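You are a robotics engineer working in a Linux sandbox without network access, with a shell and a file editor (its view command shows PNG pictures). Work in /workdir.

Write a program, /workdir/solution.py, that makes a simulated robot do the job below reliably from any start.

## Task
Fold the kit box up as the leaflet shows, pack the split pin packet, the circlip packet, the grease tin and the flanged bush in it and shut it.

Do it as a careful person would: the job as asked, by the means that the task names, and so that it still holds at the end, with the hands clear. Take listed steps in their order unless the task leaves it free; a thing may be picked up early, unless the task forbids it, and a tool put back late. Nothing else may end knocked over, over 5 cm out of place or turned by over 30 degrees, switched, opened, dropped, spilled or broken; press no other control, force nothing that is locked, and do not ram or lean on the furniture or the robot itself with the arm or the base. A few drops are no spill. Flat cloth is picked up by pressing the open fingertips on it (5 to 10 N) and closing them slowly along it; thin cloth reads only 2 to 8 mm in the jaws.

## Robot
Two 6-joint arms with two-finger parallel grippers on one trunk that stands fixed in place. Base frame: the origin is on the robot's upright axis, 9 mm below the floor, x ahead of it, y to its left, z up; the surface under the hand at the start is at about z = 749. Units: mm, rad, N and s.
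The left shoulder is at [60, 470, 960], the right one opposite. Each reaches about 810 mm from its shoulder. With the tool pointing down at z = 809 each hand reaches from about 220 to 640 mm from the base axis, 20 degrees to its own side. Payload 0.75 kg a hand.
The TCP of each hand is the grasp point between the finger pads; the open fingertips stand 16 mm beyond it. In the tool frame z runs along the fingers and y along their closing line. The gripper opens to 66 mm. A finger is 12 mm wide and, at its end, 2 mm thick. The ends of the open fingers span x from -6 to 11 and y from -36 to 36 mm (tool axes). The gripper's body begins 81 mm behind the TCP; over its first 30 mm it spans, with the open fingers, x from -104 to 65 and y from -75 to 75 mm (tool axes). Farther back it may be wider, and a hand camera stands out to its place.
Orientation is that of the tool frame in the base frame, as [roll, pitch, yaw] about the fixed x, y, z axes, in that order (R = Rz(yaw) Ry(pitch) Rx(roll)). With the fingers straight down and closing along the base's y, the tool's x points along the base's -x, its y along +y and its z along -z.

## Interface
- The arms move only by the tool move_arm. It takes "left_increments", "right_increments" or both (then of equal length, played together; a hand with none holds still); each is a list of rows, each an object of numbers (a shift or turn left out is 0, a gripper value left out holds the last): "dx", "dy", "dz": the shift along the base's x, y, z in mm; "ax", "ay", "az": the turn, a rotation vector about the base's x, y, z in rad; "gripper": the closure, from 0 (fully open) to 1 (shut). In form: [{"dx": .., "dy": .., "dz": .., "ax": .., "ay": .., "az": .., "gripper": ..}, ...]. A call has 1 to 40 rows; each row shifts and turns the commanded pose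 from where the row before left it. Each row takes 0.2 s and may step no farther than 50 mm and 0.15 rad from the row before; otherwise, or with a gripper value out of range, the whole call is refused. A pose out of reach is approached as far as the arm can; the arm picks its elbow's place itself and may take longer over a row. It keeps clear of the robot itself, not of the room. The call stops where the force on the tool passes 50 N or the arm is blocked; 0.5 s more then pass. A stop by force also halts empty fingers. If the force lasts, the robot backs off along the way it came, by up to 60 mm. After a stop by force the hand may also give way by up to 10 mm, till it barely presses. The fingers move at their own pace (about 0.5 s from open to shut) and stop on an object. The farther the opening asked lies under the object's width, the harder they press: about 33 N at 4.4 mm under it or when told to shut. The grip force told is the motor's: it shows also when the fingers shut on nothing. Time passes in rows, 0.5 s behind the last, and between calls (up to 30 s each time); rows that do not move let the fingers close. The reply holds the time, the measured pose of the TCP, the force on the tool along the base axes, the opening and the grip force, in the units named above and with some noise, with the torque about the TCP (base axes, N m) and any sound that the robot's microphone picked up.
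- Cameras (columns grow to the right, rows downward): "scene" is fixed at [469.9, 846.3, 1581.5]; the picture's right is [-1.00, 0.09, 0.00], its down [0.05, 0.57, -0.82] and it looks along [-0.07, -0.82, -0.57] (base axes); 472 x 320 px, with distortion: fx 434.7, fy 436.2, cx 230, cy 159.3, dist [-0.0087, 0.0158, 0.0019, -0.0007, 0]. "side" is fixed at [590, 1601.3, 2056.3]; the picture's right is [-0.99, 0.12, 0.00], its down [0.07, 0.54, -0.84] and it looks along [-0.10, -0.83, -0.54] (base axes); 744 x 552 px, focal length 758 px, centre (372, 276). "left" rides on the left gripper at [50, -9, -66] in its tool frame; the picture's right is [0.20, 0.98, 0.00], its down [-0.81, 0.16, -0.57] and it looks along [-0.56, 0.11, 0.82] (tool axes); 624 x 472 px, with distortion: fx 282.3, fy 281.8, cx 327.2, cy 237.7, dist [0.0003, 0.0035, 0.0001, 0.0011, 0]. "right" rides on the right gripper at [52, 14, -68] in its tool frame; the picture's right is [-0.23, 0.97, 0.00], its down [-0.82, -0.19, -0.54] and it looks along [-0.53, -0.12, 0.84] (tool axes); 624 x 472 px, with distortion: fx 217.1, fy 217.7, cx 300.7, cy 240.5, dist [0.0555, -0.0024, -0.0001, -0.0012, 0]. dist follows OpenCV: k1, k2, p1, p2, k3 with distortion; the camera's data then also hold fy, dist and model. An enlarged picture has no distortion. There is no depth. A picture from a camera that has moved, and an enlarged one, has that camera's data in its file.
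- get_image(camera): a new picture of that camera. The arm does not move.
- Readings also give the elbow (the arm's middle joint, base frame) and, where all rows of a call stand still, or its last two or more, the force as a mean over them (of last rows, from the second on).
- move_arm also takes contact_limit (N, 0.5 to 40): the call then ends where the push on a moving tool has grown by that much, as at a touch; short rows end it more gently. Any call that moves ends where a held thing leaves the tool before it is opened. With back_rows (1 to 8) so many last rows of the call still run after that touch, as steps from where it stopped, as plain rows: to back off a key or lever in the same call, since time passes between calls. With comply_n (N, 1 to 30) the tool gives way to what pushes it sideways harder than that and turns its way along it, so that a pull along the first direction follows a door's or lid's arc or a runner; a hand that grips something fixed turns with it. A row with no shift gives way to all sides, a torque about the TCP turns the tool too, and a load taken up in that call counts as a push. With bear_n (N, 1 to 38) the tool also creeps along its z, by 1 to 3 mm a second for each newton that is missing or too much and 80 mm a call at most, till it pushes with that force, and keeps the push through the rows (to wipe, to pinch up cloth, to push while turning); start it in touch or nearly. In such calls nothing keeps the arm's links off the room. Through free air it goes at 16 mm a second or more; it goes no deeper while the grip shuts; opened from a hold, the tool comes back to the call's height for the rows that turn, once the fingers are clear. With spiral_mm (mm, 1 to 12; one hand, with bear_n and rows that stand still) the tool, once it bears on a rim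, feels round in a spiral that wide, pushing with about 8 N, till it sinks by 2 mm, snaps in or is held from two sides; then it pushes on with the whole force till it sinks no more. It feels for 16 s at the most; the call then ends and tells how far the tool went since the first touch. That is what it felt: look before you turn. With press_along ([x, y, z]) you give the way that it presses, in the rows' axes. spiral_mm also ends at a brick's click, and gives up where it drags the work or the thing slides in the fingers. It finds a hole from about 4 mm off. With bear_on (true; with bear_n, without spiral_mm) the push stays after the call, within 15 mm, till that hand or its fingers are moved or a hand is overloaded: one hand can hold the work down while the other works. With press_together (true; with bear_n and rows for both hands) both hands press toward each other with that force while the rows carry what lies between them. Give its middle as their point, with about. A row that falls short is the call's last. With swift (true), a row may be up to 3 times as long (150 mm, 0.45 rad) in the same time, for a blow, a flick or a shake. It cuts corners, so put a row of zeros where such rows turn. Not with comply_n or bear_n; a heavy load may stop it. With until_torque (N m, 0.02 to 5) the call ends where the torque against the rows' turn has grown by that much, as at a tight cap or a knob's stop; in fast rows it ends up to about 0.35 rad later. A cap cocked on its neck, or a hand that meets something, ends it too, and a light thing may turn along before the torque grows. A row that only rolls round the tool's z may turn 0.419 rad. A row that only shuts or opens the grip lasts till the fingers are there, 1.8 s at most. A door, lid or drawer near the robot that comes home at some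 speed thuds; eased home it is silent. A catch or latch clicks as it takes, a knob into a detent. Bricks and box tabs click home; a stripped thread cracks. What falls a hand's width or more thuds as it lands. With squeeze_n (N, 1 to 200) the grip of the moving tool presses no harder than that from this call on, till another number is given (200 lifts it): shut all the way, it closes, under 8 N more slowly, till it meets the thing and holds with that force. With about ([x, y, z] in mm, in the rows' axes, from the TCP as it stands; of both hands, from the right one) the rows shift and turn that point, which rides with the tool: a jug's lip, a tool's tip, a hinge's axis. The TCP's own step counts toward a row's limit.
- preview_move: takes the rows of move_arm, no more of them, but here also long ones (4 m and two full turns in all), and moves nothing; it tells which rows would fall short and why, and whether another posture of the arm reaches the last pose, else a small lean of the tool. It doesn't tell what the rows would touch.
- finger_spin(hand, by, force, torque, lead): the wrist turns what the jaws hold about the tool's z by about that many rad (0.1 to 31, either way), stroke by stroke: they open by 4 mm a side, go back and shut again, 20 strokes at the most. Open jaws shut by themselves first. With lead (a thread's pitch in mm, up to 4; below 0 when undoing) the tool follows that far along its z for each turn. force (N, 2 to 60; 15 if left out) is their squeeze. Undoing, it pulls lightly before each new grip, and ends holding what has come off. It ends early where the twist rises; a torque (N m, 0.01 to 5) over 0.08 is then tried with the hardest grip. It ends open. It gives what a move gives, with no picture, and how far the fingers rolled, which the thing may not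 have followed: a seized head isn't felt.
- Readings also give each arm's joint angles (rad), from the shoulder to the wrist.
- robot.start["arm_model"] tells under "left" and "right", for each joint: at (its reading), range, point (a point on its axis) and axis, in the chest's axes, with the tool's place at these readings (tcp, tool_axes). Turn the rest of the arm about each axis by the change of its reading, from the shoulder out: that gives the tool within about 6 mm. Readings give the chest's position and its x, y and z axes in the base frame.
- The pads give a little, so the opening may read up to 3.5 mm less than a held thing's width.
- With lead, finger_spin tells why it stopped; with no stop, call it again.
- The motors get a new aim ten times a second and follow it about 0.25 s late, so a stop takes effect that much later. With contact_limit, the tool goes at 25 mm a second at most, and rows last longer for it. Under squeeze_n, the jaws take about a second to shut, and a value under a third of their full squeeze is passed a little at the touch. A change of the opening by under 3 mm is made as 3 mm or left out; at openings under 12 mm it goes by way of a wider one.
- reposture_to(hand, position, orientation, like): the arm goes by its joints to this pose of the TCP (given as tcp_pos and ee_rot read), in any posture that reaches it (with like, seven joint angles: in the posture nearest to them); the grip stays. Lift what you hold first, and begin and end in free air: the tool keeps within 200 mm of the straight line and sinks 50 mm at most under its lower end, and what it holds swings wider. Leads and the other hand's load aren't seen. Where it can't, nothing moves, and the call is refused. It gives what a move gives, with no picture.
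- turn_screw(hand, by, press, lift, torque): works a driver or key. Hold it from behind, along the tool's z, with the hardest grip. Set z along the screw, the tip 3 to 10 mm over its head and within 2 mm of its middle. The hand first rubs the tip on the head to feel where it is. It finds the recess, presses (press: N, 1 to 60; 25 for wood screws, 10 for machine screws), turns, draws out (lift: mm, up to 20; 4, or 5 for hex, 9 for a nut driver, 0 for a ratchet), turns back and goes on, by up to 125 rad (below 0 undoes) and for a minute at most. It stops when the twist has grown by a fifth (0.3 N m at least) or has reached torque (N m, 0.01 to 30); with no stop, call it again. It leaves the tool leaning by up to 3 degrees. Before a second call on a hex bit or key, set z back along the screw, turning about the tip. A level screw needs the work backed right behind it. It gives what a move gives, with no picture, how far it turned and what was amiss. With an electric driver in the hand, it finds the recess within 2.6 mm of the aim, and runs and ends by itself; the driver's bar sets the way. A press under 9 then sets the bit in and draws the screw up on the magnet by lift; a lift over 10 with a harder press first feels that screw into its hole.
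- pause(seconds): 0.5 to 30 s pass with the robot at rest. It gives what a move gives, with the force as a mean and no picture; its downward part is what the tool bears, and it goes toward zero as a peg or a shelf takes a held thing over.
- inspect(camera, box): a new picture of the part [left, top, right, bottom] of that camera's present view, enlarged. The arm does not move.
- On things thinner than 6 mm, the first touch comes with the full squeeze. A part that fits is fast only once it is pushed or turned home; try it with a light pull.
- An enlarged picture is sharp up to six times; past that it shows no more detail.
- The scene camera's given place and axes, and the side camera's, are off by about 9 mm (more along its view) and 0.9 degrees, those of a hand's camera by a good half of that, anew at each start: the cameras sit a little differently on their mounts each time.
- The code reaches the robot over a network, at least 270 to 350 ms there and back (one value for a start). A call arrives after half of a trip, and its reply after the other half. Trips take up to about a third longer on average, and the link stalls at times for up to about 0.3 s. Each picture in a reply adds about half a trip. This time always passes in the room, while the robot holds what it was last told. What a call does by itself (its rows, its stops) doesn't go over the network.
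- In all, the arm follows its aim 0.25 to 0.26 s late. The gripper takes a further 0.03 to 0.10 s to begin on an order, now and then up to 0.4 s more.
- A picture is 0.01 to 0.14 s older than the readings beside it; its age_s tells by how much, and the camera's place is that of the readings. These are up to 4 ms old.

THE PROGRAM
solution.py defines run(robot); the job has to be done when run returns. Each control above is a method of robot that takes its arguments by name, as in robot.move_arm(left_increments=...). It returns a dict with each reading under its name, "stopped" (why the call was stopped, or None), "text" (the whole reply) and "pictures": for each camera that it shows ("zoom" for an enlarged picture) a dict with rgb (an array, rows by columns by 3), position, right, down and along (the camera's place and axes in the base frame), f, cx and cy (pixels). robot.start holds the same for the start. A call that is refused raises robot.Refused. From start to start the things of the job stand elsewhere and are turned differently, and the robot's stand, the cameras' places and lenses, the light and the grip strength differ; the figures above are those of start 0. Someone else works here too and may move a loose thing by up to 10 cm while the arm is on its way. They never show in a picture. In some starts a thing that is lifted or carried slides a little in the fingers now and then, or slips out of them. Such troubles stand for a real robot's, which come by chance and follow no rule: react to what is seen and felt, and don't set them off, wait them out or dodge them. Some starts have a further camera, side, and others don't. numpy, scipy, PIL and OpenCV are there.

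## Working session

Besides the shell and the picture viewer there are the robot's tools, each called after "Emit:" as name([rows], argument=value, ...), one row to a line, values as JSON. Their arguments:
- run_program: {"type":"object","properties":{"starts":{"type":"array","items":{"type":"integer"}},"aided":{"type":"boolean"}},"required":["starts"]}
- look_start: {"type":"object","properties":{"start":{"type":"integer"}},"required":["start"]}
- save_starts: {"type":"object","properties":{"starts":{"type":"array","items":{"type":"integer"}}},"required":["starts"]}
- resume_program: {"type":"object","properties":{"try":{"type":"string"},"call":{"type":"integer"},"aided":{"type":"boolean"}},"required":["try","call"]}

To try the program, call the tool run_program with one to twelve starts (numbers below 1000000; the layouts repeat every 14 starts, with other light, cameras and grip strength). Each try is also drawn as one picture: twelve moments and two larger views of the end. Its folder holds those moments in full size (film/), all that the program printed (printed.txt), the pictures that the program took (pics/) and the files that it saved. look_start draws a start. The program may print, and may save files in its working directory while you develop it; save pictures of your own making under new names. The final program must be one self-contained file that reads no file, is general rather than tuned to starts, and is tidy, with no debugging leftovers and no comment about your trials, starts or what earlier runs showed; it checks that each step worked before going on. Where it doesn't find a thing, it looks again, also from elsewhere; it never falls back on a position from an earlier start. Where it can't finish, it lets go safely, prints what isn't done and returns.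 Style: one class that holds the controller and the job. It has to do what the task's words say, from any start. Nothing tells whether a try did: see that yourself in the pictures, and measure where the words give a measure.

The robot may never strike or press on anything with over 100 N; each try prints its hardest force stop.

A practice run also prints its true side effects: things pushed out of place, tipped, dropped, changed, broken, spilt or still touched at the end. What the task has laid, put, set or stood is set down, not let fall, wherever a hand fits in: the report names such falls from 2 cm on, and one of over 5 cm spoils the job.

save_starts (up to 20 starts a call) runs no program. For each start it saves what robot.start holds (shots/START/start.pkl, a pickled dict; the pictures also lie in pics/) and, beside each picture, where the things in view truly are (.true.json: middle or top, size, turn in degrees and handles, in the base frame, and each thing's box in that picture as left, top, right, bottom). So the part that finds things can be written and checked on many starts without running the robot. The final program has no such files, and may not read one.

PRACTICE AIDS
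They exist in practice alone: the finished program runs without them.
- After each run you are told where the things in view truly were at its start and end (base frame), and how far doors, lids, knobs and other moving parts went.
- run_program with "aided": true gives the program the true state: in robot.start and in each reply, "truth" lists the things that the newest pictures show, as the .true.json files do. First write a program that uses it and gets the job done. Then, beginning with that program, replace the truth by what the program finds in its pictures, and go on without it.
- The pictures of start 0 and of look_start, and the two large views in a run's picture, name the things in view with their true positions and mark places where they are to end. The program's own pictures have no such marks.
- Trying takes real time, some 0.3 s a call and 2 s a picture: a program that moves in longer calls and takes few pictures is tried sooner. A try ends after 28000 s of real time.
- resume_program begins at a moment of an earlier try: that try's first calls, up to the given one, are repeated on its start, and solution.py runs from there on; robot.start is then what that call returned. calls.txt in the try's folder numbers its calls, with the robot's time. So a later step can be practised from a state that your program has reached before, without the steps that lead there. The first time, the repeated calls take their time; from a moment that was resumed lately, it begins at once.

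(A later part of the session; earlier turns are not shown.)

```bash
cd /workdir && sed -n 1,420p dev/job.py
```

```text
from see import *

RIGHT, LEFT = 'right', 'left'
FRONT = ('front', 'top', 'inner')
NOTHING = np.zeros((0, 3))
HOOK = 44
LOCKED = {'front': 90, 'top': 86, 'inner': 94, ('side', 1): 89, ('side', -1): 89, ('front ear', 1): 90, ('front ear', -1): 90}
PINCHED = {'front': 90, 'top': 68, 'inner': 111, ('front ear', 1): 90, ('front ear', -1): 90}
SLOTS = (0, 32), (0, -23), (-54, 5), (54, 5)


def ray(angle):
    return np.array([np.cos(rad(angle)), 0, np.sin(rad(angle))])


def held(point, lean=0, flip=1, slant=0):
    """Fingertips at a point, closing along x, leaning toward x and slanting toward y (degrees)."""
    return pose(ry(rad(lean)) @ rx(rad(-slant)) @ np.c_[flip * EY, flip * EX, -EZ], point)


def raised(tip, height):
    return pose(place=(0, 0, height)) @ tip


def backed(tip, way):
    return tip @ pose(place=(0, 0, -way))


def ranked(*choices):
    """All combinations of the choices, each a dict of value and cost, the cheapest first."""
    return sorted(((sum(c[v] for c, v in zip(choices, values)), values) for values in itertools.product(*choices)),
                  key=lambda entry: entry[0])


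def costs(values, rate=0, best=0):
    return {value: rate * abs(value - best) if rate else 0 for value in values}


FLIPS = costs((1, -1))


class Job(See):
    things = np.zeros((0, 3))
    spare, attempt = 18, 0

    def crease(self, name, along=0, fold=None):
        """A frame on a crease: x runs out over the flat panel, z stands on its parent's inner face."""
        parent, point, axis, _ = PANELS[name]
        out = np.cross(EZ, axis)
        return (self.box @ self.frames({**self.fold, **(fold or {})})[parent]
                @ pose(np.c_[out, -axis, EZ], np.r_[point, CARD / 2] + along * np.abs(axis)))

    def pointing(self, hand, place, lean, swivel, roll):
        """The tool's axes when it leans toward its own shoulder, or `swivel` degrees off that way."""
        bearing = np.arctan2(*(self.shoulder[hand] - place)[1::-1]) + rad(swivel)
        return rz(bearing) @ ry(rad(lean)) @ rz(rad(roll - swivel)) @ rx(np.pi)

    # ------------------------------------------------------------------ room

    def arm_cloud(self, hand, q=None, width=None):
        _, points, tool = self.chain(hand, (self.goal[hand] if q is None else q) + self.zero[hand])
        finger = FINGER + (self.width[hand] if width is None else width) / 2 * EY
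        return np.concatenate([put(tool, np.r_[SHELL, finger, finger * [1, -1, 1]]),
                               *(spot + BALL for spot in np.linspace(points[2], points[3], 8))])

    def card_cloud(self, without=(), fold=None):
        frames = self.frames({**self.fold, **(fold or {})})
        cloud = np.concatenate([
            put(frames[name], lattice([*zip(np.min(panel[3], 0), np.max(panel[3], 0)), (1.5, 1.5)], 12))
            for name, panel in PANELS.items() if name not in without])
        return put(self.box, cloud[cloud[:, 2] > 9])

    def room(self, hand, q, width, rigid, card):
        """What an arm's posture has to spare, in about mm, and what limits it."""
        rooms = dict(limits=60 * min(*(q - LOW), *(HIGH - q)) - 2, wrist=60 * (q[4] - .15))
        if min(rooms.values()) > -1:
            _, points, tool = self.chain(hand, q + self.zero[hand])
            finger = FINGER + width / 2 * EY
            shell = put(tool, np.concatenate([SHELL, finger, finger * [1, -1, 1]]))
            height = shell[:, 2] - self.box[2, 3]
            rooms.update(platform=np.maximum(shell[:, 0] - 185, shell[:, 2] - 845).min(),
                         bench=min(2 * (height[:len(SHELL)].min() - 3), 10 * (height.min() + 4)))
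        rooms = {name: min(value, 4 * value) for name, value in rooms.items()}
        for name, cloud, margin in (('thing', rigid, 8), ('card', card, -3)):
            if len(cloud) and min(rooms.values()) > -4:
                way = unit(points[3] - points[2])
                along = np.clip((cloud - points[2]) @ way, 0, FOREARM)
                gap = norm(cloud - points[2] - along[:, None] * way, axis=1).min() - 34
                local = (cloud - tool[:3, 3]) @ tool[:3, :3]
                local = local[(np.abs(local - (-19, 0, -105)) < (115, 105, 150)).all(1)]
                if len(local):
                    outside = np.maximum(BLOCKS[:, None, :, 0] - local, local - BLOCKS[:, None, :, 1])
                    local[:, 1] = np.abs(local[:, 1]) - width / 2
                    gap = min(gap, (norm(np.maximum(outside, 0), axis=2) + np.minimum(outside.max(2), 0)).min(),
                              (local @ FINGER_FACES[:, :3].T + FINGER_FACES[:, 3]).max(1).min())
                rooms[name] = gap - margin
        return min((value, name) for name, value in rooms.items())

    def mind_platform(self, folds):
        """The card's points on its way through these folds, which must stay clear of the robot's platform."""
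        sweep = np.concatenate([self.card_cloud(fold=fold) for fold in folds])
        gap = sweep[:, 0].min() - PLATFORM[:, 0].max() + 6
        if gap < -4:
            raise RuntimeError('the card would meet the platform')
        self.spare = min(self.spare, gap)
        return sweep

    def check_grip(self, hand, low, high):
        if not self.dry and not low < self.now[hand + '_gripper_width'] < high:
            raise RuntimeError(f'the {hand} hand has no hold')

    def postures(self, hand, tips, q=None):
        for tip in tips:
            q = self.joints_for(hand, tip, q)
            yield q

    def choose(self, hand, path, options, width=OPEN, rigid=None, card=(), need=-4):
        """The option whose path has the most room for its cost; `rigid` may hold a cloud for each of its poses."""
        rigid = self.arm_cloud(OTHER[hand]) if rigid is None else rigid
        clouds = [np.r_[self.things, cloud] for cloud in (rigid if isinstance(rigid, list) else [rigid])]
        if self.attempt:
            extras = np.random.default_rng(self.attempt).uniform(0, 2, len(options))
            options = sorted(((cost + extra, option) for (cost, option), extra in zip(options, extras)), key=lambda entry: entry[0])
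        best, found = -np.inf, None
        why = {}  # dev
        for cost, option in options:
            least = (18, '')
            if least[0] - cost <= best:
                break
            for q, cloud in zip(self.postures(hand, path(*option)), itertools.cycle(clouds)):
                least = min(least, self.room(hand, q, width, cloud, card))
                if least[0] <= max(best + cost, need):
                    why[least[1]] = why.get(least[1], 0) + 1  # dev
                    break
            else:
                best, found, note = least[0] - cost, option, least
        if found is None:
            self.note(why)
            raise RuntimeError(f'the {hand} hand has no room')
        self.note('choose', hand[0], found, note[1], round(note[0]))
        self.spare = min(self.spare, note[0])
        return found

    def reach(self, hand, tip, width, height=40):
        """Goes up, across and down to a fingertip pose, clear of everything."""
        rigid, card = np.r_[self.things, self.arm_cloud(OTHER[hand])], self.card_cloud()
        here, last = self.wanted(hand), self.joints_for(hand, tip, None)
        best, tips, rigid = -np.inf, None, np.r_[rigid, card]
        for cost, (level, detour) in ranked(costs((70, 100, 140, 190, 250), .017), costs((0, .5, 1), 4)):
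            if 12 - cost <= best:
                break
            level += self.box[2, 3]
            up, over = raised(here, max(level - here[2, 3], 0)), raised(tip, max(level - tip[2, 3], height))
            a, b = self.joints_for(hand, up, self.goal[hand]), self.joints_for(hand, over, last)
            shares = np.linspace(0, 1, 13)[:, None]
            across = a + shares * (b - a) + 4 * detour * shares * (1 - shares) * (self.rest[hand] - (a + b) / 2)
            least = min(12, *(self.room(hand, q, OPEN, rigid, ())[0] for q in across))
            if least > -5 and least - cost > best:
                best, tips = least - cost, [up] + [self.tip_at(hand, q) for q in across[1:]]
        if tips is None:
            raise RuntimeError(f'the {hand} hand has no free way')
        self.move(hand, *tips, speed=170, push=(0, 0, 0), width=(self.width[hand], width))
        self.move(hand, tip, speed=70)
        self.settle(hand)

    def away(self, hand):
        self.reach(hand, self.tip_at(hand, self.rest[hand]), self.width[hand], 0)

    def lift(self, hand, height=60):
        self.move(hand, raised(self.wanted(hand), 4), speed=20, push=(0, 0, 0), free=False)
        self.move(hand, raised(self.wanted(hand), height))

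    def swept(self, hand, tips, width):
        return np.concatenate([self.arm_cloud(hand, q, width) for q in self.postures(hand, tips)])

    def stand(self, hand, spots, width, rigid=None, card=None):
        """Where the fingertips can stand on the flat card; open, they stand level."""
        def path(spot, lean, swivel, roll):
            place = put(self.box, (*spot, CARD))
            axes = self.pointing(hand, place, lean, swivel, roll + swivel)
            tip = pose(axes, place + (5 * abs(axes[2, 0]) + 2 * abs(axes[2, 1])) * EZ)
            return [tip, raised(tip, 35), raised(tip, 70)]
        options = ranked(spots, costs((0, 15, 25, 35, 45, 55), .1), costs(range(-90, 91, 30), .02),
                         costs((0, 180) if width else (-135, -90, -45, 0, 45, 90, 135), .01))
        return path(*self.choose(hand, path, options, width, rigid, self.card_cloud() if card is None else card))[0]

    def press(self, hand, tip, width, force=14):
        self.reach(hand, raised(tip, 6), width)
        self.move(hand, tip, speed=15, push=(0, 0, -force))
        self.ease(hand)

    def ease(self, hand, most=33):
        if not self.dry and self.now[hand + '_force'][2] > most + 2:
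            self.move(hand, push=self.push[hand] * most / self.now[hand + '_force'][2])

    def shift(self, target):
        spots = {(x, y): norm((x, y - 40)) / 20 for x in (-40, 0, 40) for y in (0, 40, 95, 150)}
        tip = self.stand(RIGHT, spots, OPEN)
        end = target @ inv(self.box) @ tip
        self.press(RIGHT, tip, OPEN)
        way = unit(end[:3, 3] - tip[:3, 3])
        self.move(RIGHT, push=4 * way - 14 * EZ)
        self.move(RIGHT, end, speed=30)
        self.tell('dragged', RIGHT)
        self.move(RIGHT, pose(place=(self.tip(RIGHT) - end)[:3, 3] * [1, 1, 0]) @ end, speed=30, push=-14 * EZ)
        self.lift(RIGHT)
        self.look(place=target)

    # ------------------------------------------------------------------ flat panels

    def span(self, name, foot, lean, width, flip, along, slant):
        """One fingertip stands on a panel's parent; the other lies farther out, raised by the lean."""
        low = CARD / 2 + 5 * abs(np.sin(rad(slant))) * np.cos(rad(lean)) + 2 * np.sin(rad(max(lean, 0)))
        return self.crease(name, along) @ held(np.array([foot, 0, low]) + width / 2 * ray(lean), -lean, flip, slant)

    def catch(self, name, length, foot, way):
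        """Stands astride a flat panel and takes its edge off the bench; the inner finger has to bear on the card."""
        leans = ((-2.3, -1.7, -1.1), (-3, -2.2, -1.4), (-1.6, -1.2, -.8))[self.attempt % 3]
        downs = [self.span(name, foot, lean, length - foot, *way) for lean in leans]
        self.squeeze = 200
        self.reach(RIGHT, raised(downs[0], 5), OPEN)
        for down in downs:
            if self.pressing(RIGHT):
                self.move(RIGHT, raised(down, 6), speed=20, push=(0, 0, 0), free=False)
                self.move(RIGHT, width=OPEN, free=False)
            self.move(RIGHT, down, speed=10, push=-12 * EZ)
            self.tell('down', RIGHT)
            self.move(RIGHT, width=length - foot - 2)
            self.move(RIGHT, push=-24 * EZ)
            self.tell('caught', RIGHT)
            if self.dry or self.now['right_grasp_force'] > 1.5:
                break
        self.ease(RIGHT, 30)
        push, self.squeeze = 1.08 * self.push[RIGHT] - 4 * self.crease(name)[:3, 0], (11, 16, 14)[self.attempt % 3]
        self.move(RIGHT, self.span(name, foot, 2, length - foot, *way), speed=4, push=push, width=length)
        self.tell('raised', RIGHT)
        return push

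    def prise(self, name, length, alongs, top=36):
        """Raises a flat panel by its edge: one finger stands on its parent, the other draws the edge in."""
        foot = length - 58

        def path(*way):
            return [self.span(name, foot, lean, 58 + foot * lean / 90, *way) for lean in np.linspace(0, top, 6)]
        way = self.choose(RIGHT, path, ranked(FLIPS, alongs, costs(range(-20, 21, 10), .2)), card=self.card_cloud([name]))
        tips, push, raised_by = path(*way), self.catch(name, length, foot, way), 0
        for self.squeeze, part in ((self.squeeze, tips[1:3]), (8, tips[3:])):
            self.move(RIGHT, *part, speed=20, push=push, width=length)
            self.tell('prised', RIGHT)
            raised_by += 11.5 * (self.dry or self.now['right_grasp_force'] > 2.5)
        back = [self.span(name, foot, lean, OPEN - 2, *way) for lean in (*np.linspace(top, 20, 4), 0)]
        self.move(RIGHT, push=-8 * EZ)
        self.move(RIGHT, tips[-1], back[0], speed=7, width=(length - foot / 2, OPEN), push=-3 * EZ)
        self.move(RIGHT, *back[1:-1], speed=30)
        self.move(RIGHT, raised(back[-2], 8), speed=20, push=(0, 0, 0))
        self.move(RIGHT, raised(back[-1], 50))
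        self.look({name: raised_by})

    def bend(self, name, length, final, alongs, then=()):
        """Takes a half raised panel by its faces and turns it about its crease."""
        angle = self.fold[name]
        depth = min(17, length * np.sin(rad(angle)) - 3)

        def closing(now, flip, along, slant, lean):
            skew = rad(90 - now - lean)
            width = depth * np.tan(skew) + CARD / np.cos(skew)
            point = length * ray(now) - depth * ray(90 - lean) - (width / 2 - 1) * ray(-lean)
            return self.crease(name, along) @ held(point, lean, flip, slant), width

        def turning(fold, flip, along, slant):
            return self.crease(name, along, fold) @ held((length - depth) * ray(fold[name]), 90 - fold[name], flip, slant)

        def path(*way):
            folds = [{name: now} for now in np.linspace(90 - way[3], final, 7)] + list(then)
            return [closing(angle, *way)[0]] + [turning(fold, *way[:3]) for fold in folds]
        way = self.choose(RIGHT, path, ranked(FLIPS, alongs, costs(range(-30, 31, 10), .2), costs((10, 5, 0), .2, 10)), 20,
                          card=self.card_cloud([key for key, panel in PANELS.items() if name in (key, panel[0])]))
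        tips, widths = zip(*[closing(now, *way) for now in np.linspace(angle, 90 - way[3], 6)])
        self.squeeze = 30
        self.reach(RIGHT, tips[0], min(widths[0] + 20, OPEN))
        self.move(RIGHT, width=0, free=False)
        self.move(RIGHT, *tips[:2], speed=8, free=False)
        self.move(RIGHT, *tips[2:], speed=15, free=False)
        self.tell('pinched', RIGHT)
        self.check_grip(RIGHT, .9, 9)
        self.move(RIGHT, *path(*way)[2:8], speed=20, free=False)
        self.tell('bent', RIGHT)
        return way[:3], length - depth

    def let_back(self, name, way, radius, start, seconds):
        flip, along, slant = way
        self.wait(seconds)
        self.move(RIGHT, *[self.crease(name, along) @ held(radius * ray(now), 90 - now, flip, slant)
                           for now in np.linspace(start, 80, 5)[1:]], speed=25, free=False)
        self.move(RIGHT, width=30, free=False)
        self.move(RIGHT, backed(self.wanted(RIGHT), 45))
        self.look({name: 80})

    def fold_side(self, name):
        alongs = costs((-45, -20, 0, 20, 45), .05)
        self.mind_platform([{name: 25}, {name: 138}])
        self.clear(LEFT)
        if self.fold[name] < 15:
            self.prise(name, 49.2, alongs)
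        if self.fold[name] >= 15:
            self.let_back(name, *self.bend(name, 49.2, 138, alongs), 138, 8)

    # ------------------------------------------------------------------ one hand holds, one pushes

    def pressing(self, hand):
        return self.push[hand][2] < -5

    def clear(self, hand):
        if self.pressing(hand):
            self.lift(hand)
        if np.abs(self.goal[hand] - self.rest[hand]).max() > .05:
            self.away(hand)

    def pair(self, hand, path, options, width, rigid, card, partner):
        """A way for one hand, and what `partner` chooses for the other beside it."""
        spare, plans = self.spare, []
        while len(plans) < 6 and all(plan[0] < 8 for plan in plans):
            self.spare, way = 18, None
            try:
                way = self.choose(hand, path, options, width, rigid, card)
                other = partner([self.arm_cloud(hand, q, width) for q in self.postures(hand, path(*way))])
                plans.append((self.spare, way, other))
            except RuntimeError:
                plans += [(-np.inf, None, None)] * (2 if way else 6)
            options = [option for option in options if option[1] != way]
        least, way, other = max(plans, key=lambda plan: plan[0])
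        self.spare = min(spare, least)
        if way is None:
            raise RuntimeError('the hands have no room')
        return way, other

    def team_up(self, hand, path, options, width, spots, moving, folds, stance=0, later=NOTHING):
        """Chooses a way for one hand, and sets the other on the card where it is out of that way."""
        holder, card = OTHER[hand], self.card_cloud(moving)
        sweep = self.mind_platform(folds)
        if self.pressing(holder) and self.room(holder, self.goal[holder], stance, (), sweep)[0] > 0:
            with contextlib.suppress(RuntimeError):
                return self.choose(hand, path, options, width, None, card, 5)
        way, stand = self.pair(hand, path, options, width, later, card,
                               lambda clouds: self.stand(holder, spots, stance, np.concatenate(clouds), sweep))
        self.clear(hand)
        if self.pressing(holder):
            self.lift(holder)
        self.press(holder, stand, stance, 25 if stance else 14)
        return way

    def fold_ear(self, name):
        side, start = ('side', name[1]), self.fold[name]
        folds = [{name: angle, side: np.interp(angle, (0, 90), (min(self.fold[side] + 6, 87), 84))}
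                 for angle in np.linspace(start, 138, 9)]

        def path(flip, radius, slant):
            tips = [self.crease(name, 4 * name[1], fold) @ pose(ry(-rad(fold[name]))) for fold in folds]
            up = np.sign(tips[0][2, 1])
            grip = pose(rz(up * rad(slant)) @ np.c_[flip * up * EX, flip * EZ, -up * EY], radius * EX)
            tips = [tip @ grip for tip in tips]
            return [raised(tips[0], 50)] + tips + [raised(tips[5], 50)]
        corner = self.crease(name)[:3, 3]
        spots = {(x, y): max(0, 220 - norm(put(self.box, (x, y, 0)) - corner)) / 40
                 for x in (-80, -40, 0, 40, 80) for y in (-160, -100, -40, 30)}
        options = ranked(FLIPS, costs((40, 32), .3, 40), costs((0, 10, 20, 30), .12))
        tips = path(*self.team_up(RIGHT, path, options, 20, spots, [name, side], folds[::2]))[1:-1]
        self.squeeze = 30
        self.reach(RIGHT, tips[0], 40)
        self.move(RIGHT, width=0, free=False)
        self.check_grip(RIGHT, .9, 9)
        self.move(RIGHT, *tips[1:], speed=35, free=False)
        self.tell('ear', RIGHT)
        self.wait(4)
        self.move(RIGHT, *tips[-2:4:-1], speed=35, free=False)
        self.move(RIGHT, width=30, free=False)
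        self.move(RIGHT, raised(self.wanted(RIGHT), 50))
        self.look({name: 80})

    def start_front(self):
        """Creases the front wall's top first: the right hand prises the edge up, the left sweeps it over."""
        points = 49.2 * EX + [(95, 0, 50), (59, 0, 9), (40, 0, 7), (31, 0, 20), (22, 0, 33), 41 * ray(64), 42 * ray(74)]

        def sweep(along, lean, slant, twist):
            return [self.crease('front', along) @ pose(rz(rad(twist)), point) @ held(-15 * ray(-lean), lean, 1, slant) for point in points]

        def hold(*way):
            return [self.span('top', -6, lean, width, *way) for lean, width in ((0, 60), (10, 59.4), (19, 58.8), (21, OPEN), (36, OPEN))]

        def partner(clouds):
            options = ranked(costs((-85, -60), .05, -85), costs((30, 40, 45, 50, 55), .2, 40), costs(range(-40, 21, 10), .1),
                             costs(range(-45, 16, 15), .1))
            return self.choose(LEFT, sweep, options, 30, [np.concatenate(clouds[::2]), *[np.r_[clouds[2], clouds[4]]] * 2, *clouds[4:] * 4], card)
        card = self.card_cloud(FRONT)
        self.mind_platform([{'top': 25, 'inner': 10}])
        options = ranked(FLIPS, costs((0, 25), .08, 25), costs(range(-10, 21, 10), .15))
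        right, left = self.pair(RIGHT, hold, options, OPEN, NOTHING, card, partner)
        self.clear(RIGHT)
        if self.pressing(LEFT):
            self.lift(LEFT)
        self.reach(LEFT, sweep(*left)[0], 30, 0)
        push, self.squeeze = self.catch('top', 54.1, -6, right), 11
        self.move(RIGHT, *hold(*right)[1:3], speed=20, push=push, width=54)
        self.tell('prised', RIGHT)
        if not self.dry and self.now['right_grasp_force'] < 2.5 and self.fold['top'] + self.fold['inner'] < 10:
            raise RuntimeError('the edge did not come up')
        self.box = self.box @ pose(place=EY * (self.box[:3, 1] @ (self.tip(RIGHT) - self.wanted(RIGHT))[:3, 3]))
        tips = sweep(*left)
        self.move(LEFT, *tips[1:3], speed=40, free=False)
        self.tell('under', LEFT, RIGHT)
        self.move(RIGHT, push=push / 2)
        self.move(RIGHT, *hold(*right)[2:4], speed=7, width=(57, OPEN))
        self.move(RIGHT, hold(*right)[4], speed=30)
        self.move(RIGHT, push=-19 * EZ)
        self.ease(RIGHT, 28)
        self.tell('leaned', LEFT, RIGHT)
        self.move(LEFT, *tips[3:], speed=20, push=[6 * self.crease('front')[:3, :3] @ ray(a) for a in (105, 120, 132, 142)])
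        self.tell('top', LEFT, RIGHT)
        self.move(LEFT, *tips[-2:2:-1], raised(tips[1], 12), tips[0], speed=40, push=(0, 0, 0), free=False)
        self.move(RIGHT, push=-3 * EZ)
```

```bash
cd /workdir && sed -n 420,800p dev/job.py
```

```text
        self.move(RIGHT, push=-3 * EZ)
        self.move(RIGHT, hold(*right)[3], speed=30)
        self.lift(RIGHT)
        self.look({'top': 33, 'inner': 2})

    def push_front(self):
        """The left hand's lower fingertip raises the front wall and then bears on it; the right hand holds the floor."""
        front, top, inner = (self.fold[name] for name in FRONT)
        stages = np.array([(front, top, inner), *((angle, top + 20, inner + 5) for angle in np.linspace(front + 6, 74, 5)), (77, 85, inner + 5)])
        stages[:, 1] -= np.maximum(stages.sum(1) - 170, 0)
        points = [49.2 * ray(a) + 7 * ray(b) + 14 * ray(c) - 2 * ray(c + 90) for a, b, c in stages.cumsum(1)]
        points.insert(0, points[0] + (36 * ray(14) if front < 25 else 20 * ray(30)))

        def path(along, first, more, slant, twist):
            leans = np.interp([point[0] for point in points], (-25, 70), (first + more, first))
            tips = [self.crease('front', along) @ pose(rz(rad(twist)), point) @ held(-OPEN / 2 * ray(-lean), lean, 1, slant)
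                    for point, lean in zip(points, leans)]
            return [raised(tips[0], 50), *tips]
        options = ranked(costs((-85, -60), .1, -85), costs(range(30, 56, 5), .2, 40), costs((0, 10, 20), .1),
                         costs(range(-30, 21, 10), .1), costs((0, -15, -30), .1))
        options = [option for option in options if sum(option[1][1:3]) <= 60]
        spots = {(x, y): abs(x + 20) / 40 + y / 5 for x in (-50, -20, 20, 50) for y in (10, 25, 40)}
        hook = self.hooking(84, self.swept(LEFT, path(-85, 45, 10, -10, -30)[-1:], OPEN))
        folds = [dict(zip(FRONT, stage)) for stage in stages[::2]]
        tips = path(*self.team_up(LEFT, path, options, OPEN, spots, FRONT, folds, OPEN, [NOTHING] * len(points) + [self.swept(RIGHT, hook[:7:3], HOOK)]))[1:]
        self.reach(LEFT, tips[0], OPEN)
        pushes = [force * self.crease('front')[:3, :3] @ ray(angle + 135) for force, angle in zip((0, 2, 4, 4, 4, 4), stages[:, 0])]
        self.move(LEFT, *tips[1:4], speed=25, push=pushes[:3])
        self.tell('front', LEFT, RIGHT)
        self.move(LEFT, *tips[4:], speed=30, push=pushes[3:] + [-6 * EZ])
        for turn_number in range(4):
            self.tell('front', LEFT, RIGHT)
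            self.look(dict(zip(FRONT, stages[-1])))
            if 74 < self.fold['front'] < 86 or turn_number == 3:
                break
            step = np.clip(49.2 * (ray(self.fold['front']) - ray(80))[0], -8, 14)
            self.move(LEFT, pose(place=step * self.box[:3, 1]) @ self.wanted(LEFT), speed=20)

    def lean_on(self, spots, overhang, skew, rigid=None, least=40):
        """The pose in which the back of the left hand's shut fingers lies on a wall's top edge."""
        def path(spot, lean, swivel, roll):
            place = put(self.box, spot)
            axes = self.pointing(LEFT, place, lean, swivel, roll + swivel)
            ahead = unit(axes[:, 2] * [1, 1, 0])
            tip = pose(axes, place + overhang * ahead + (2 - overhang * np.tan(rad(67.4 - lean))) * EZ)
            return [tip, raised(tip, 40)]
        options = []
        for cost, option in ranked(spots, costs(range(least, 66, 5), .2, 43), costs(range(-60, 61, 10), .05), costs((90, -90))):
            inward = -np.sign(option[0][0]) * EX if abs(option[0][0]) > 95 else EY
            square = unit(path(*option)[0][:2, 2]) @ (self.box[:3, :3] @ inward)[:2]
            if square > np.cos(rad(skew)):
                options.append((cost + 5 * (1 - square), option))
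        return path(*self.choose(LEFT, path, sorted(options), 0, rigid))[0]

    def hooking(self, front, rigid=None):
        """The right hand's way over the front wall: the inner finger rolls it over, the outer one pushes it upright."""
        ridge = (49.2 * ray(front))[0]
        stages = ((ridge - 14, 88, 8, 54), (ridge - 28, 79, 8, 54), (ridge - 37, 65, 8, 54), (ridge - 40, 49, 8, 54), (-41, 45, 6, 40),
                  (-36, 28, -4, 38), (-33, 9.5, -11, 36), (-5, 13, -11, 0), (-7, 12, -1, 0), (-8, 15, 8, 0))

        def path(flip, along, slant, twist):
            return [self.crease('front', along) @ pose(rz(rad(twist))) @ held((x, 0, z) + width / 2 * ray(-lean), lean, flip, slant)
                    for x, z, lean, width in stages]
        options = ranked(FLIPS, costs((40, 55, 70), .1, 55), costs((-10, 0, 10, 20), .2), costs((0, 8, -8), .4))
        options = [option for option in options if option[1][1] + option[1][2] <= 80]
        return path(*self.choose(RIGHT, path, options, HOOK, rigid))

    def hook(self):
        """The right hand rolls the inner wall down and pinches it against the front wall."""
        self.lift(RIGHT)
        self.look({name: self.fold[name] for name in FRONT})
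        if self.fold['front'] < 68:
            raise RuntimeError('the front wall is not up')
        tips = inv(self.box) @ self.hooking(min(self.fold['front'], 85))
        self.squeeze, self.clicked = 200, False
        self.reach(RIGHT, self.box @ tips[0], 54, 20)
        self.move(RIGHT, *self.box @ tips[1:4], speed=20, push=np.outer((1, 5, 7), -EZ))
        self.tell('hook', RIGHT, LEFT)
        for force in (2, 4, 6):
            self.move(RIGHT, self.wanted(RIGHT), self.box @ tips[4], speed=10, push=force * self.box[:3, 1] - 8 * EZ, width=(self.width[RIGHT], 40))
            self.tell('hook', RIGHT)
            self.look({'front': 89, 'top': 75, 'inner': 28, ('front ear', 1): 90, ('front ear', -1): 90})
            if (tips[4] - inv(self.box) @ self.tip(RIGHT))[1, 3] < 8:
                break
        else:
            raise RuntimeError('the front wall does not come upright')
        self.move(RIGHT, self.wanted(RIGHT), *self.box @ tips[5:7], speed=15, push=np.outer((8, 8, 3), -EZ) + self.box[:3, 1], width=(40, 36, 36))
        self.tell('hook', RIGHT)
        self.move(LEFT, backed(raised(self.wanted(LEFT), 15), 50), push=(0, 0, 0))
        tips = self.box @ tips
        self.move(RIGHT, tips[7], speed=20, width=0, push=-EZ)
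        self.tell('hook', RIGHT)
        self.move(RIGHT, tips[8], speed=20)
        for _ in range(3):
            self.tell('hook', RIGHT)
            if self.dry or self.now['right_gripper_width'] < 14:
                break
            self.move(RIGHT, tips[9], tips[8], speed=20)
        self.check_grip(RIGHT, 7, 24)
        across = inv(self.box) @ tips[8]
        twist = pose(place=across[:3, 3]) @ pose(rz(-np.arctan(across[0, 1] / across[1, 1]))) @ pose(place=-across[:3, 3])
        self.look(PINCHED, self.box @ twist)

    def press_ridge(self, planned):
        """The left hand presses the pinched wall's tabs home; for want of room the right draws the box back first."""
        for share in (.5, 1, None):
            try:
                tip = self.lean_on({(x, -63.5, 54): abs(x + 55) / 10 for x in (-70, -55)}, 15, 50)
                break
            except RuntimeError:
                if share is None:
                    raise
                target = blend(self.box, planned, share)
                self.move(RIGHT, target @ inv(self.box) @ self.wanted(RIGHT), speed=30)
                self.look(PINCHED, target)
        self.squeeze = 6
        self.move(RIGHT)
        self.press(LEFT, tip, 0, 12)
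        for squeeze in (None, 9, 6):
            if squeeze:
                self.move(LEFT, raised(tip, 4), push=(0, 0, 0), free=False)
                for self.squeeze, width in ((200, 15), (200, 0), (200, 12.5), (squeeze, 0)):
                    self.move(RIGHT, width=width, push=(0, 0, 0), free=False)
            for force in (20, 26, 32):
                self.tell('ridge', LEFT, RIGHT)
                if not self.clicked:
                    self.move(RIGHT, push=(14 - force) * EZ)
                    self.move(LEFT, tip, push=-force * EZ)
            if self.clicked or self.dry:
                break
        self.move(RIGHT, width=14, push=(0, 0, 0), free=False)
        self.move(LEFT, push=-22 * EZ)
        self.tell('ridge', LEFT, RIGHT)
        if not (self.clicked or self.dry):
            raise RuntimeError('the tabs did not click')
        self.move(RIGHT, width=30, free=False)
        self.move(RIGHT, backed(self.wanted(RIGHT), 60))
        self.lift(LEFT)
        self.look(LOCKED)
        if self.fold['front'] > 78:
            self.fold.update(LOCKED)
            self.fast = set(LOCKED)

    def carry(self, target):
        """Slides the box to a new place by one of its walls."""
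        def path(name, along, flip, slant):
            angle = self.fold[name]
            grip = inv(self.box) @ self.crease(name, along) @ held(28 * ray(angle) - 3.5 * (name == 'front') * EX, 90 - angle, flip, slant)
            tips = [blend(self.box, target, share) @ grip for share in np.linspace(0, 1, 5)]
            return [raised(tips[0], 50), *tips, raised(tips[-1], 50)]
        walls = {name: 0 for name in (('side', 1), ('side', -1), 'front') if self.fold[name] > 60} or {('wing', 1): 0}
        options = ranked(walls, costs((0, 30) if ('wing', 1) in walls else (-40, 0, 40), .02), FLIPS, costs(range(-30, 31, 15), .1))
        tips = path(*self.choose(RIGHT, path, options, 30, card=self.card_cloud([*walls, *FRONT, ('front ear', 1), ('front ear', -1)])))
        self.squeeze = 20
        self.reach(RIGHT, tips[1], 36)
        self.move(RIGHT, width=0, free=False)
        self.check_grip(RIGHT, .9, 16)
        self.move(RIGHT, *tips[2:-1], speed=50, free=False)
        self.tell('carried', RIGHT)
        self.move(RIGHT, width=36, free=False)
        self.move(RIGHT, tips[-1])
        self.look(place=target)

    def hold_wall(self):
        if not self.pressing(LEFT):
            self.clear(RIGHT)
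            self.press(LEFT, self.lean_on({(-100, y, 50.7): abs(y - 20) / 8 for y in (-20, 0, 20)}, 15, 68), 0, 20)

    def fold_wing(self, name):
        alongs = costs((0, 14, 28), .1, 14)
        self.mind_platform([{name: 25}])
        self.clear(LEFT)
        if self.fold[name] < 17:
            self.prise(name, 40.8, alongs)
        if 17 <= self.fold[name] < 65:
            self.let_back(name, *self.bend(name, 40.8, 138, alongs), 138, 4)
        if self.fold[name] >= 65:
            self.flatten(name, alongs)

    def flatten(self, name, alongs):
        """With one finger standing on the lid, the other presses a wing flat so that it will stand square."""
        leans, widths = (20, 29, 33, 32, 22, 5), (OPEN, 54, 41, 31, 23, 20)

        def path(*way):
            return [self.span(name, -46, lean, width, *way) for lean, width in zip(leans, widths)]
        tips = path(*self.choose(RIGHT, path, ranked(FLIPS, alongs, costs(range(-20, 21, 10), .2)), 20, card=self.card_cloud([name])))
        self.squeeze = 200
        self.press(RIGHT, tips[0], OPEN, 16)
        self.tell('stood', RIGHT)
        self.move(RIGHT, *tips, speed=10, width=widths)
        self.tell('flat', RIGHT)
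        self.move(RIGHT, *tips[::-1], speed=20, width=widths[::-1], push=-8 * EZ)
        self.lift(RIGHT, 70)
        self.look({name: 99})

    def raise_back(self):
        alongs = costs((-50, -25, 0, 25, 50), .03)
        self.hold_wall()
        if self.fold['flap'] < 17:
            self.prise('flap', 40.1, alongs)
        if self.fold['flap'] < 17:
            return
        stages = ((0, 0, 60), (12, 8, 48), (30, 12, 44), (50, 12, 42), (68, 12, 42), (85, 14, 42))
        (flip, along, slant), radius = self.bend('flap', 40.1, 98, alongs, [dict(zip(('back', 'lid', 'flap'), stage)) for stage in stages])
        tips = [self.crease('flap', along, {'back': back, 'lid': lid}) @ held(radius * ray(flap) + 3 * EX, 90 - flap, flip, slant)
                for back, lid, flap in stages]
        pulls = [force * self.crease('back')[:3, :3] @ ray(stage[0] + 30) for force, stage in zip((3, 4, 3, 1, 0, 0), stages)]
        for tip, pull in zip(tips, pulls):
            self.move(RIGHT, tip, speed=45, push=pull, free=False)
            self.snap('b', at=(0, 120, 60), r=200)
            self.tell('back', RIGHT)
        self.wait(3)
        self.move(RIGHT, *tips[-2:2:-1], speed=50, free=False)
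        self.move(RIGHT, width=30, free=False)
        self.move(RIGHT, backed(self.wanted(RIGHT), 45))
        self.lift(LEFT)
        self.fast = {*self.fast, ('wing', 1), ('wing', -1)}
        self.look({'back': 38, 'lid': 6, 'flap': 45})

    def lower_lid(self):
        """The right hand brings the lid forward by its top, or from its hinge up if it is creased already."""
        start = np.array([self.fold['back'], self.fold['lid']])
        creased = start[1] > 28
        stages = [*np.linspace(start, (90, 54), 5), (89, 54)] if creased else [*np.linspace(start, (82, 18), 5), (89, 27), (89, 40), (89, 54)]
        sweep = [self.card_cloud(fold={'back': back, 'lid': lid}) for back, lid in stages]
        sweep = [cloud[cloud[:, 2] > self.box[2, 3] + 75] for cloud in sweep]

        def by_top(along, rake, lean, roll):
            tips, hinge = [], self.crease('back', along)
            for back, total in np.cumsum(stages, 1):
                tilt, normal = np.interp(total, (45, 100), (rake, 0)), ray(total - 90)
                point = 133.5 * ray(total) + 15 * ray(-tilt) - 25 * ray(90 - tilt)
                point += max(1.5 + 5 * normal[0] - point @ normal, 0) * normal
                tips.append(pose(turn(rad(tilt) * hinge[:3, 1]) @ self.pointing(RIGHT, hinge[:3, 3], lean, 0, roll),
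                                 put(hinge, 49.2 * ray(back) + point)))
            return [pose(place=25 * hinge[:3, 0]) @ tips[0], *tips]

        def by_wall(lean, swivel, roll):
            hinge = self.crease('back', 70)
            axes = self.pointing(RIGHT, hinge[:3, 3], lean, swivel, roll + swivel)
            tips = [pose(axes, put(hinge, 49.2 * ray(back) + radius * ray(total) + 4 * ray(total - 90)))
                    for (back, total), radius in zip(np.cumsum(stages, 1), [20] * 5 + [100])]
            return [pose(place=25 * hinge[:3, 0]) @ tips[0], *tips]
        guide = self.lean_on({(x, -63, 53): abs(x + 55) / 10 for x in (-65, -55)}, 10, 35, [np.concatenate(sweep[-4:]), NOTHING], 50)
        rigid = self.swept(LEFT, [guide], 0)
        if creased:
            options = ranked(costs((30, 40, 50), .1), costs(range(0, 121, 15)), costs(range(-180, 180, 45), .01))
            tips = by_wall(*self.choose(RIGHT, by_wall, options, 0, [np.r_[rigid, cloud] for cloud in (sweep[0], *sweep[:-1], NOTHING)]))
        else:
            options = ranked(costs((60, 75), .1, 75), costs((30, 20), .4, 30), costs((0, 10, 20), .2, 10), costs(range(-135, 136, 45), .01))
            tips = by_top(*self.choose(RIGHT, by_top, options, 0, rigid))
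        self.reach(RIGHT, tips[0], 0)
        self.press(LEFT, guide, 0, 20 if creased else 14)
        self.move(RIGHT, *tips[1:], speed=40, push=np.outer([3] * 5 + [1] if creased else 1, -self.box[:3, 1]))
        self.tell('lid', RIGHT, LEFT)
        self.move(LEFT, push=(0, 0, 0), free=False)
        self.move(LEFT, raised(self.wanted(LEFT), 10), backed(raised(self.wanted(LEFT), 10), 60), speed=40)
        self.look({'back': 89, 'lid': min(stages[-1][1], 51), 'flap': self.fold['flap'], ('back ear', 1): 90, ('back ear', -1): 90})
        if self.fold['back'] + self.fold['lid'] < 118:
            raise RuntimeError('the lid did not come along')

    def back_up(self, along):
        """Stands the right hand's fingers on the bench, close behind the back wall."""
        def path(flip):
            tip = self.crease('back', along) @ pose(rz(np.pi / 2), (9.5, 0, -1)) @ held((0, 0, 0), 0, flip, -8)
            return [tip, raised(tip, 6), pose(place=16 * self.box[:3, 1] + 6 * EZ) @ tip]
        tips = path(*self.choose(RIGHT, path, ranked(FLIPS)))
        self.reach(RIGHT, tips[2], OPEN)
        self.move(RIGHT, tips[1], speed=20, free=False)
        self.move(RIGHT, tips[0], speed=15, push=-20 * EZ)
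        self.tell('stop', RIGHT, LEFT)
        self.box = self.box @ pose(place=EY * (self.box[:3, 1] @ (self.tip(RIGHT) - tips[0])[:3, 3]))
        return tips[2]

    def tuck(self, most=102):
        """The left hand straddles the lid's front crease: one finger bends the flap in, the other bears the lid down."""
        lid, flap = self.fold['back'] + self.fold['lid'] - 90, self.fold['flap']
        stages = (lid, flap - 25, 22), (max(lid + 2, 53), flap + 10, 22), (59, 80, 16), (63, 94, 7), (68, most, 3), (78, most - 2, 2)

        def widths(lean):
            return [min(24 * np.sin(rad(max(flap, 80))) / np.cos(rad(lid - lean)) + slack, 50) for lid, flap, slack in stages]

        def path(along, lean, slant):
            points = [49.2 * EZ + 133.5 * ray(90 + lid) + 22 * ray(90 + lid + flap) for lid, flap, _ in stages]
            return [self.crease('back', along) @ held(point + width / 2 * ray(lean) + 5 * abs(np.sin(rad(slant))) * ray(90 + lean), -lean, -1, slant)
                    for point, width in zip(points, widths(lean))]

        def go(stage, inward, down):
            self.move(LEFT, self.wanted(LEFT), path(*way)[stage], speed=20, width=(self.width[LEFT], widths(way[1])[stage]),
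                      push=inward * self.box[:3, 1] - down * EZ)
            self.tell('tuck', LEFT)
            return (self.tip(LEFT) - self.wanted(LEFT))[2, 3]
        way = self.choose(LEFT, path, ranked(costs((-60, -40), .05), costs(range(30, 56, 5), .2, 35), costs(range(-30, 31, 10), .15)), 40)
        self.squeeze = 200
        self.reach(LEFT, path(*way)[0], widths(way[1])[0], 15)
        go(1, 0, 1.5)
        self.move(RIGHT, pose(place=15 * self.box[:3, 1] + 25 * EZ) @ self.wanted(RIGHT), speed=30, push=(0, 0, 0), free=False)
        behind = self.back_up(way[0])
        for stage, inward, down in ((2, 3, 3), (3, 7, 3.5), (4, 8, 4)):
            go(stage, inward, down)
        for _ in range(4):
            if go(5, 6, 4) < 7:
                break
            go(4, 8, 4)
            self.box = self.box @ pose(place=1.5 * EY)
            go(4, 8, 4)
        else:
            raise RuntimeError('the flap does not go in')
        self.move(LEFT, pose(place=-2 * self.box[:3, 1]) @ self.wanted(LEFT), speed=10, push=-3 * EZ)
        self.tell('eased', LEFT)
        self.move(RIGHT, behind, speed=20, push=(0, 0, 0), free=False)
        self.tell('left', LEFT)
        self.fold.update(back=88, lid=79, flap=95)

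    def press_lid(self):
        """The right hand takes the lid over from the left and presses it level."""
        def path(spot, lean, roll):
            places = [put(self.box, (spot, -35, z)) for z in (85, 75, 53.5)]
            return [pose(self.pointing(RIGHT, place, lean, 0, roll), place) for place in places]
        options = ranked(costs((40, 70), .03), costs((0, 10, 20, 30), .2), costs(range(-135, 136, 45), .01))
        tips = path(*self.choose(RIGHT, path, options, 0))
        self.reach(RIGHT, tips[0], 0)
        self.move(RIGHT, tips[1], speed=15, push=-2 * EZ)
        self.tell('over', RIGHT, LEFT)
        self.move(LEFT, raised(self.wanted(LEFT), 3), speed=10, width=self.width[LEFT] + 10, push=(0, 0, 0), free=False)
        self.move(LEFT, backed(self.wanted(LEFT), 70), speed=40)
        self.tell('gone', RIGHT)
        self.move(RIGHT, tips[2], speed=20, push=-3 * EZ)
        self.tell('shut', RIGHT)
        self.move(RIGHT, push=-np.clip(3 + 2 * (self.tip(RIGHT) - tips[2])[2, 3], 3, 12) * EZ)
        self.wait(8)
        self.tell('shut', RIGHT)
        self.lift(RIGHT, 120)
        self.fold.update(back=89, lid=91, flap=86)

    def fold_front(self):
        planned = self.box
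        self.push_front()
        self.hook()
        self.press_ridge(planned)

    def shut(self):
        self.clear(LEFT)
        self.lower_lid()
        self.tuck()
        self.press_lid()
        if not self.dry:
            self.review()

    # ------------------------------------------------------------------ where the box is to lie

    def rehearse(self, action, box):
        """The least room that the hands would have in an action with the box at this place."""
        double = copy.copy(self)
        double.dry, double.spare, double.box, double.fold = True, 18, box, dict(self.fold)
        double.goal, double.width = {hand: self.rest[hand] for hand in HANDS}, dict(self.width)
        double.push = dict.fromkeys(HANDS, np.zeros(3))
        try:
            action(double)
        except RuntimeError:
            return -np.inf
        return double.spare

    def margins(self, boxes, points):
        """For points of the box at several places: their distances from all that bounds the work."""
        spots = np.einsum('nij,kj->nki', boxes[:, :3, :3], points) + boxes[:, None, :3, 3]
        margins = {hand: -norm((spots - self.shoulder[hand])[..., :2], axis=2) for hand in HANDS}
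        for name, frame, half in (('tray', self.tray, TRAY[:2] + 4), ('leaflet', self.leaflet @ pose(place=150 * EY), (210, 150))):
            outside = np.abs(put(inv(frame), spots)[..., :2]) - half
            margins[name] = norm(np.maximum(outside, 0), axis=2) + np.minimum(outside.max(2), 0)
        return dict(margins, platform=spots[..., 0], edge=put(inv(self.edge), spots)[..., 1])

    def shortfall(self, boxes, wishes):
        return norm([np.zeros(len(boxes))] + [np.maximum(limit - self.margins(boxes, np.array([(x, y, 0)]))[kind][:, 0], 0)
                                              for kind, x, y, limit in wishes], axis=0)

    def crowding(self, boxes, gap):
        frames = self.frames(self.fold)
        points = np.concatenate([put(frames[name], np.linspace((*a, 0), (*b, 0), int(norm(np.subtract(a, b)) / 23) + 1, False))
                                 for name, (*_, ring) in PANELS.items() for a, b in zip(ring, ring[1:] + ring[:1])])
        margins = self.margins(boxes, points)
```

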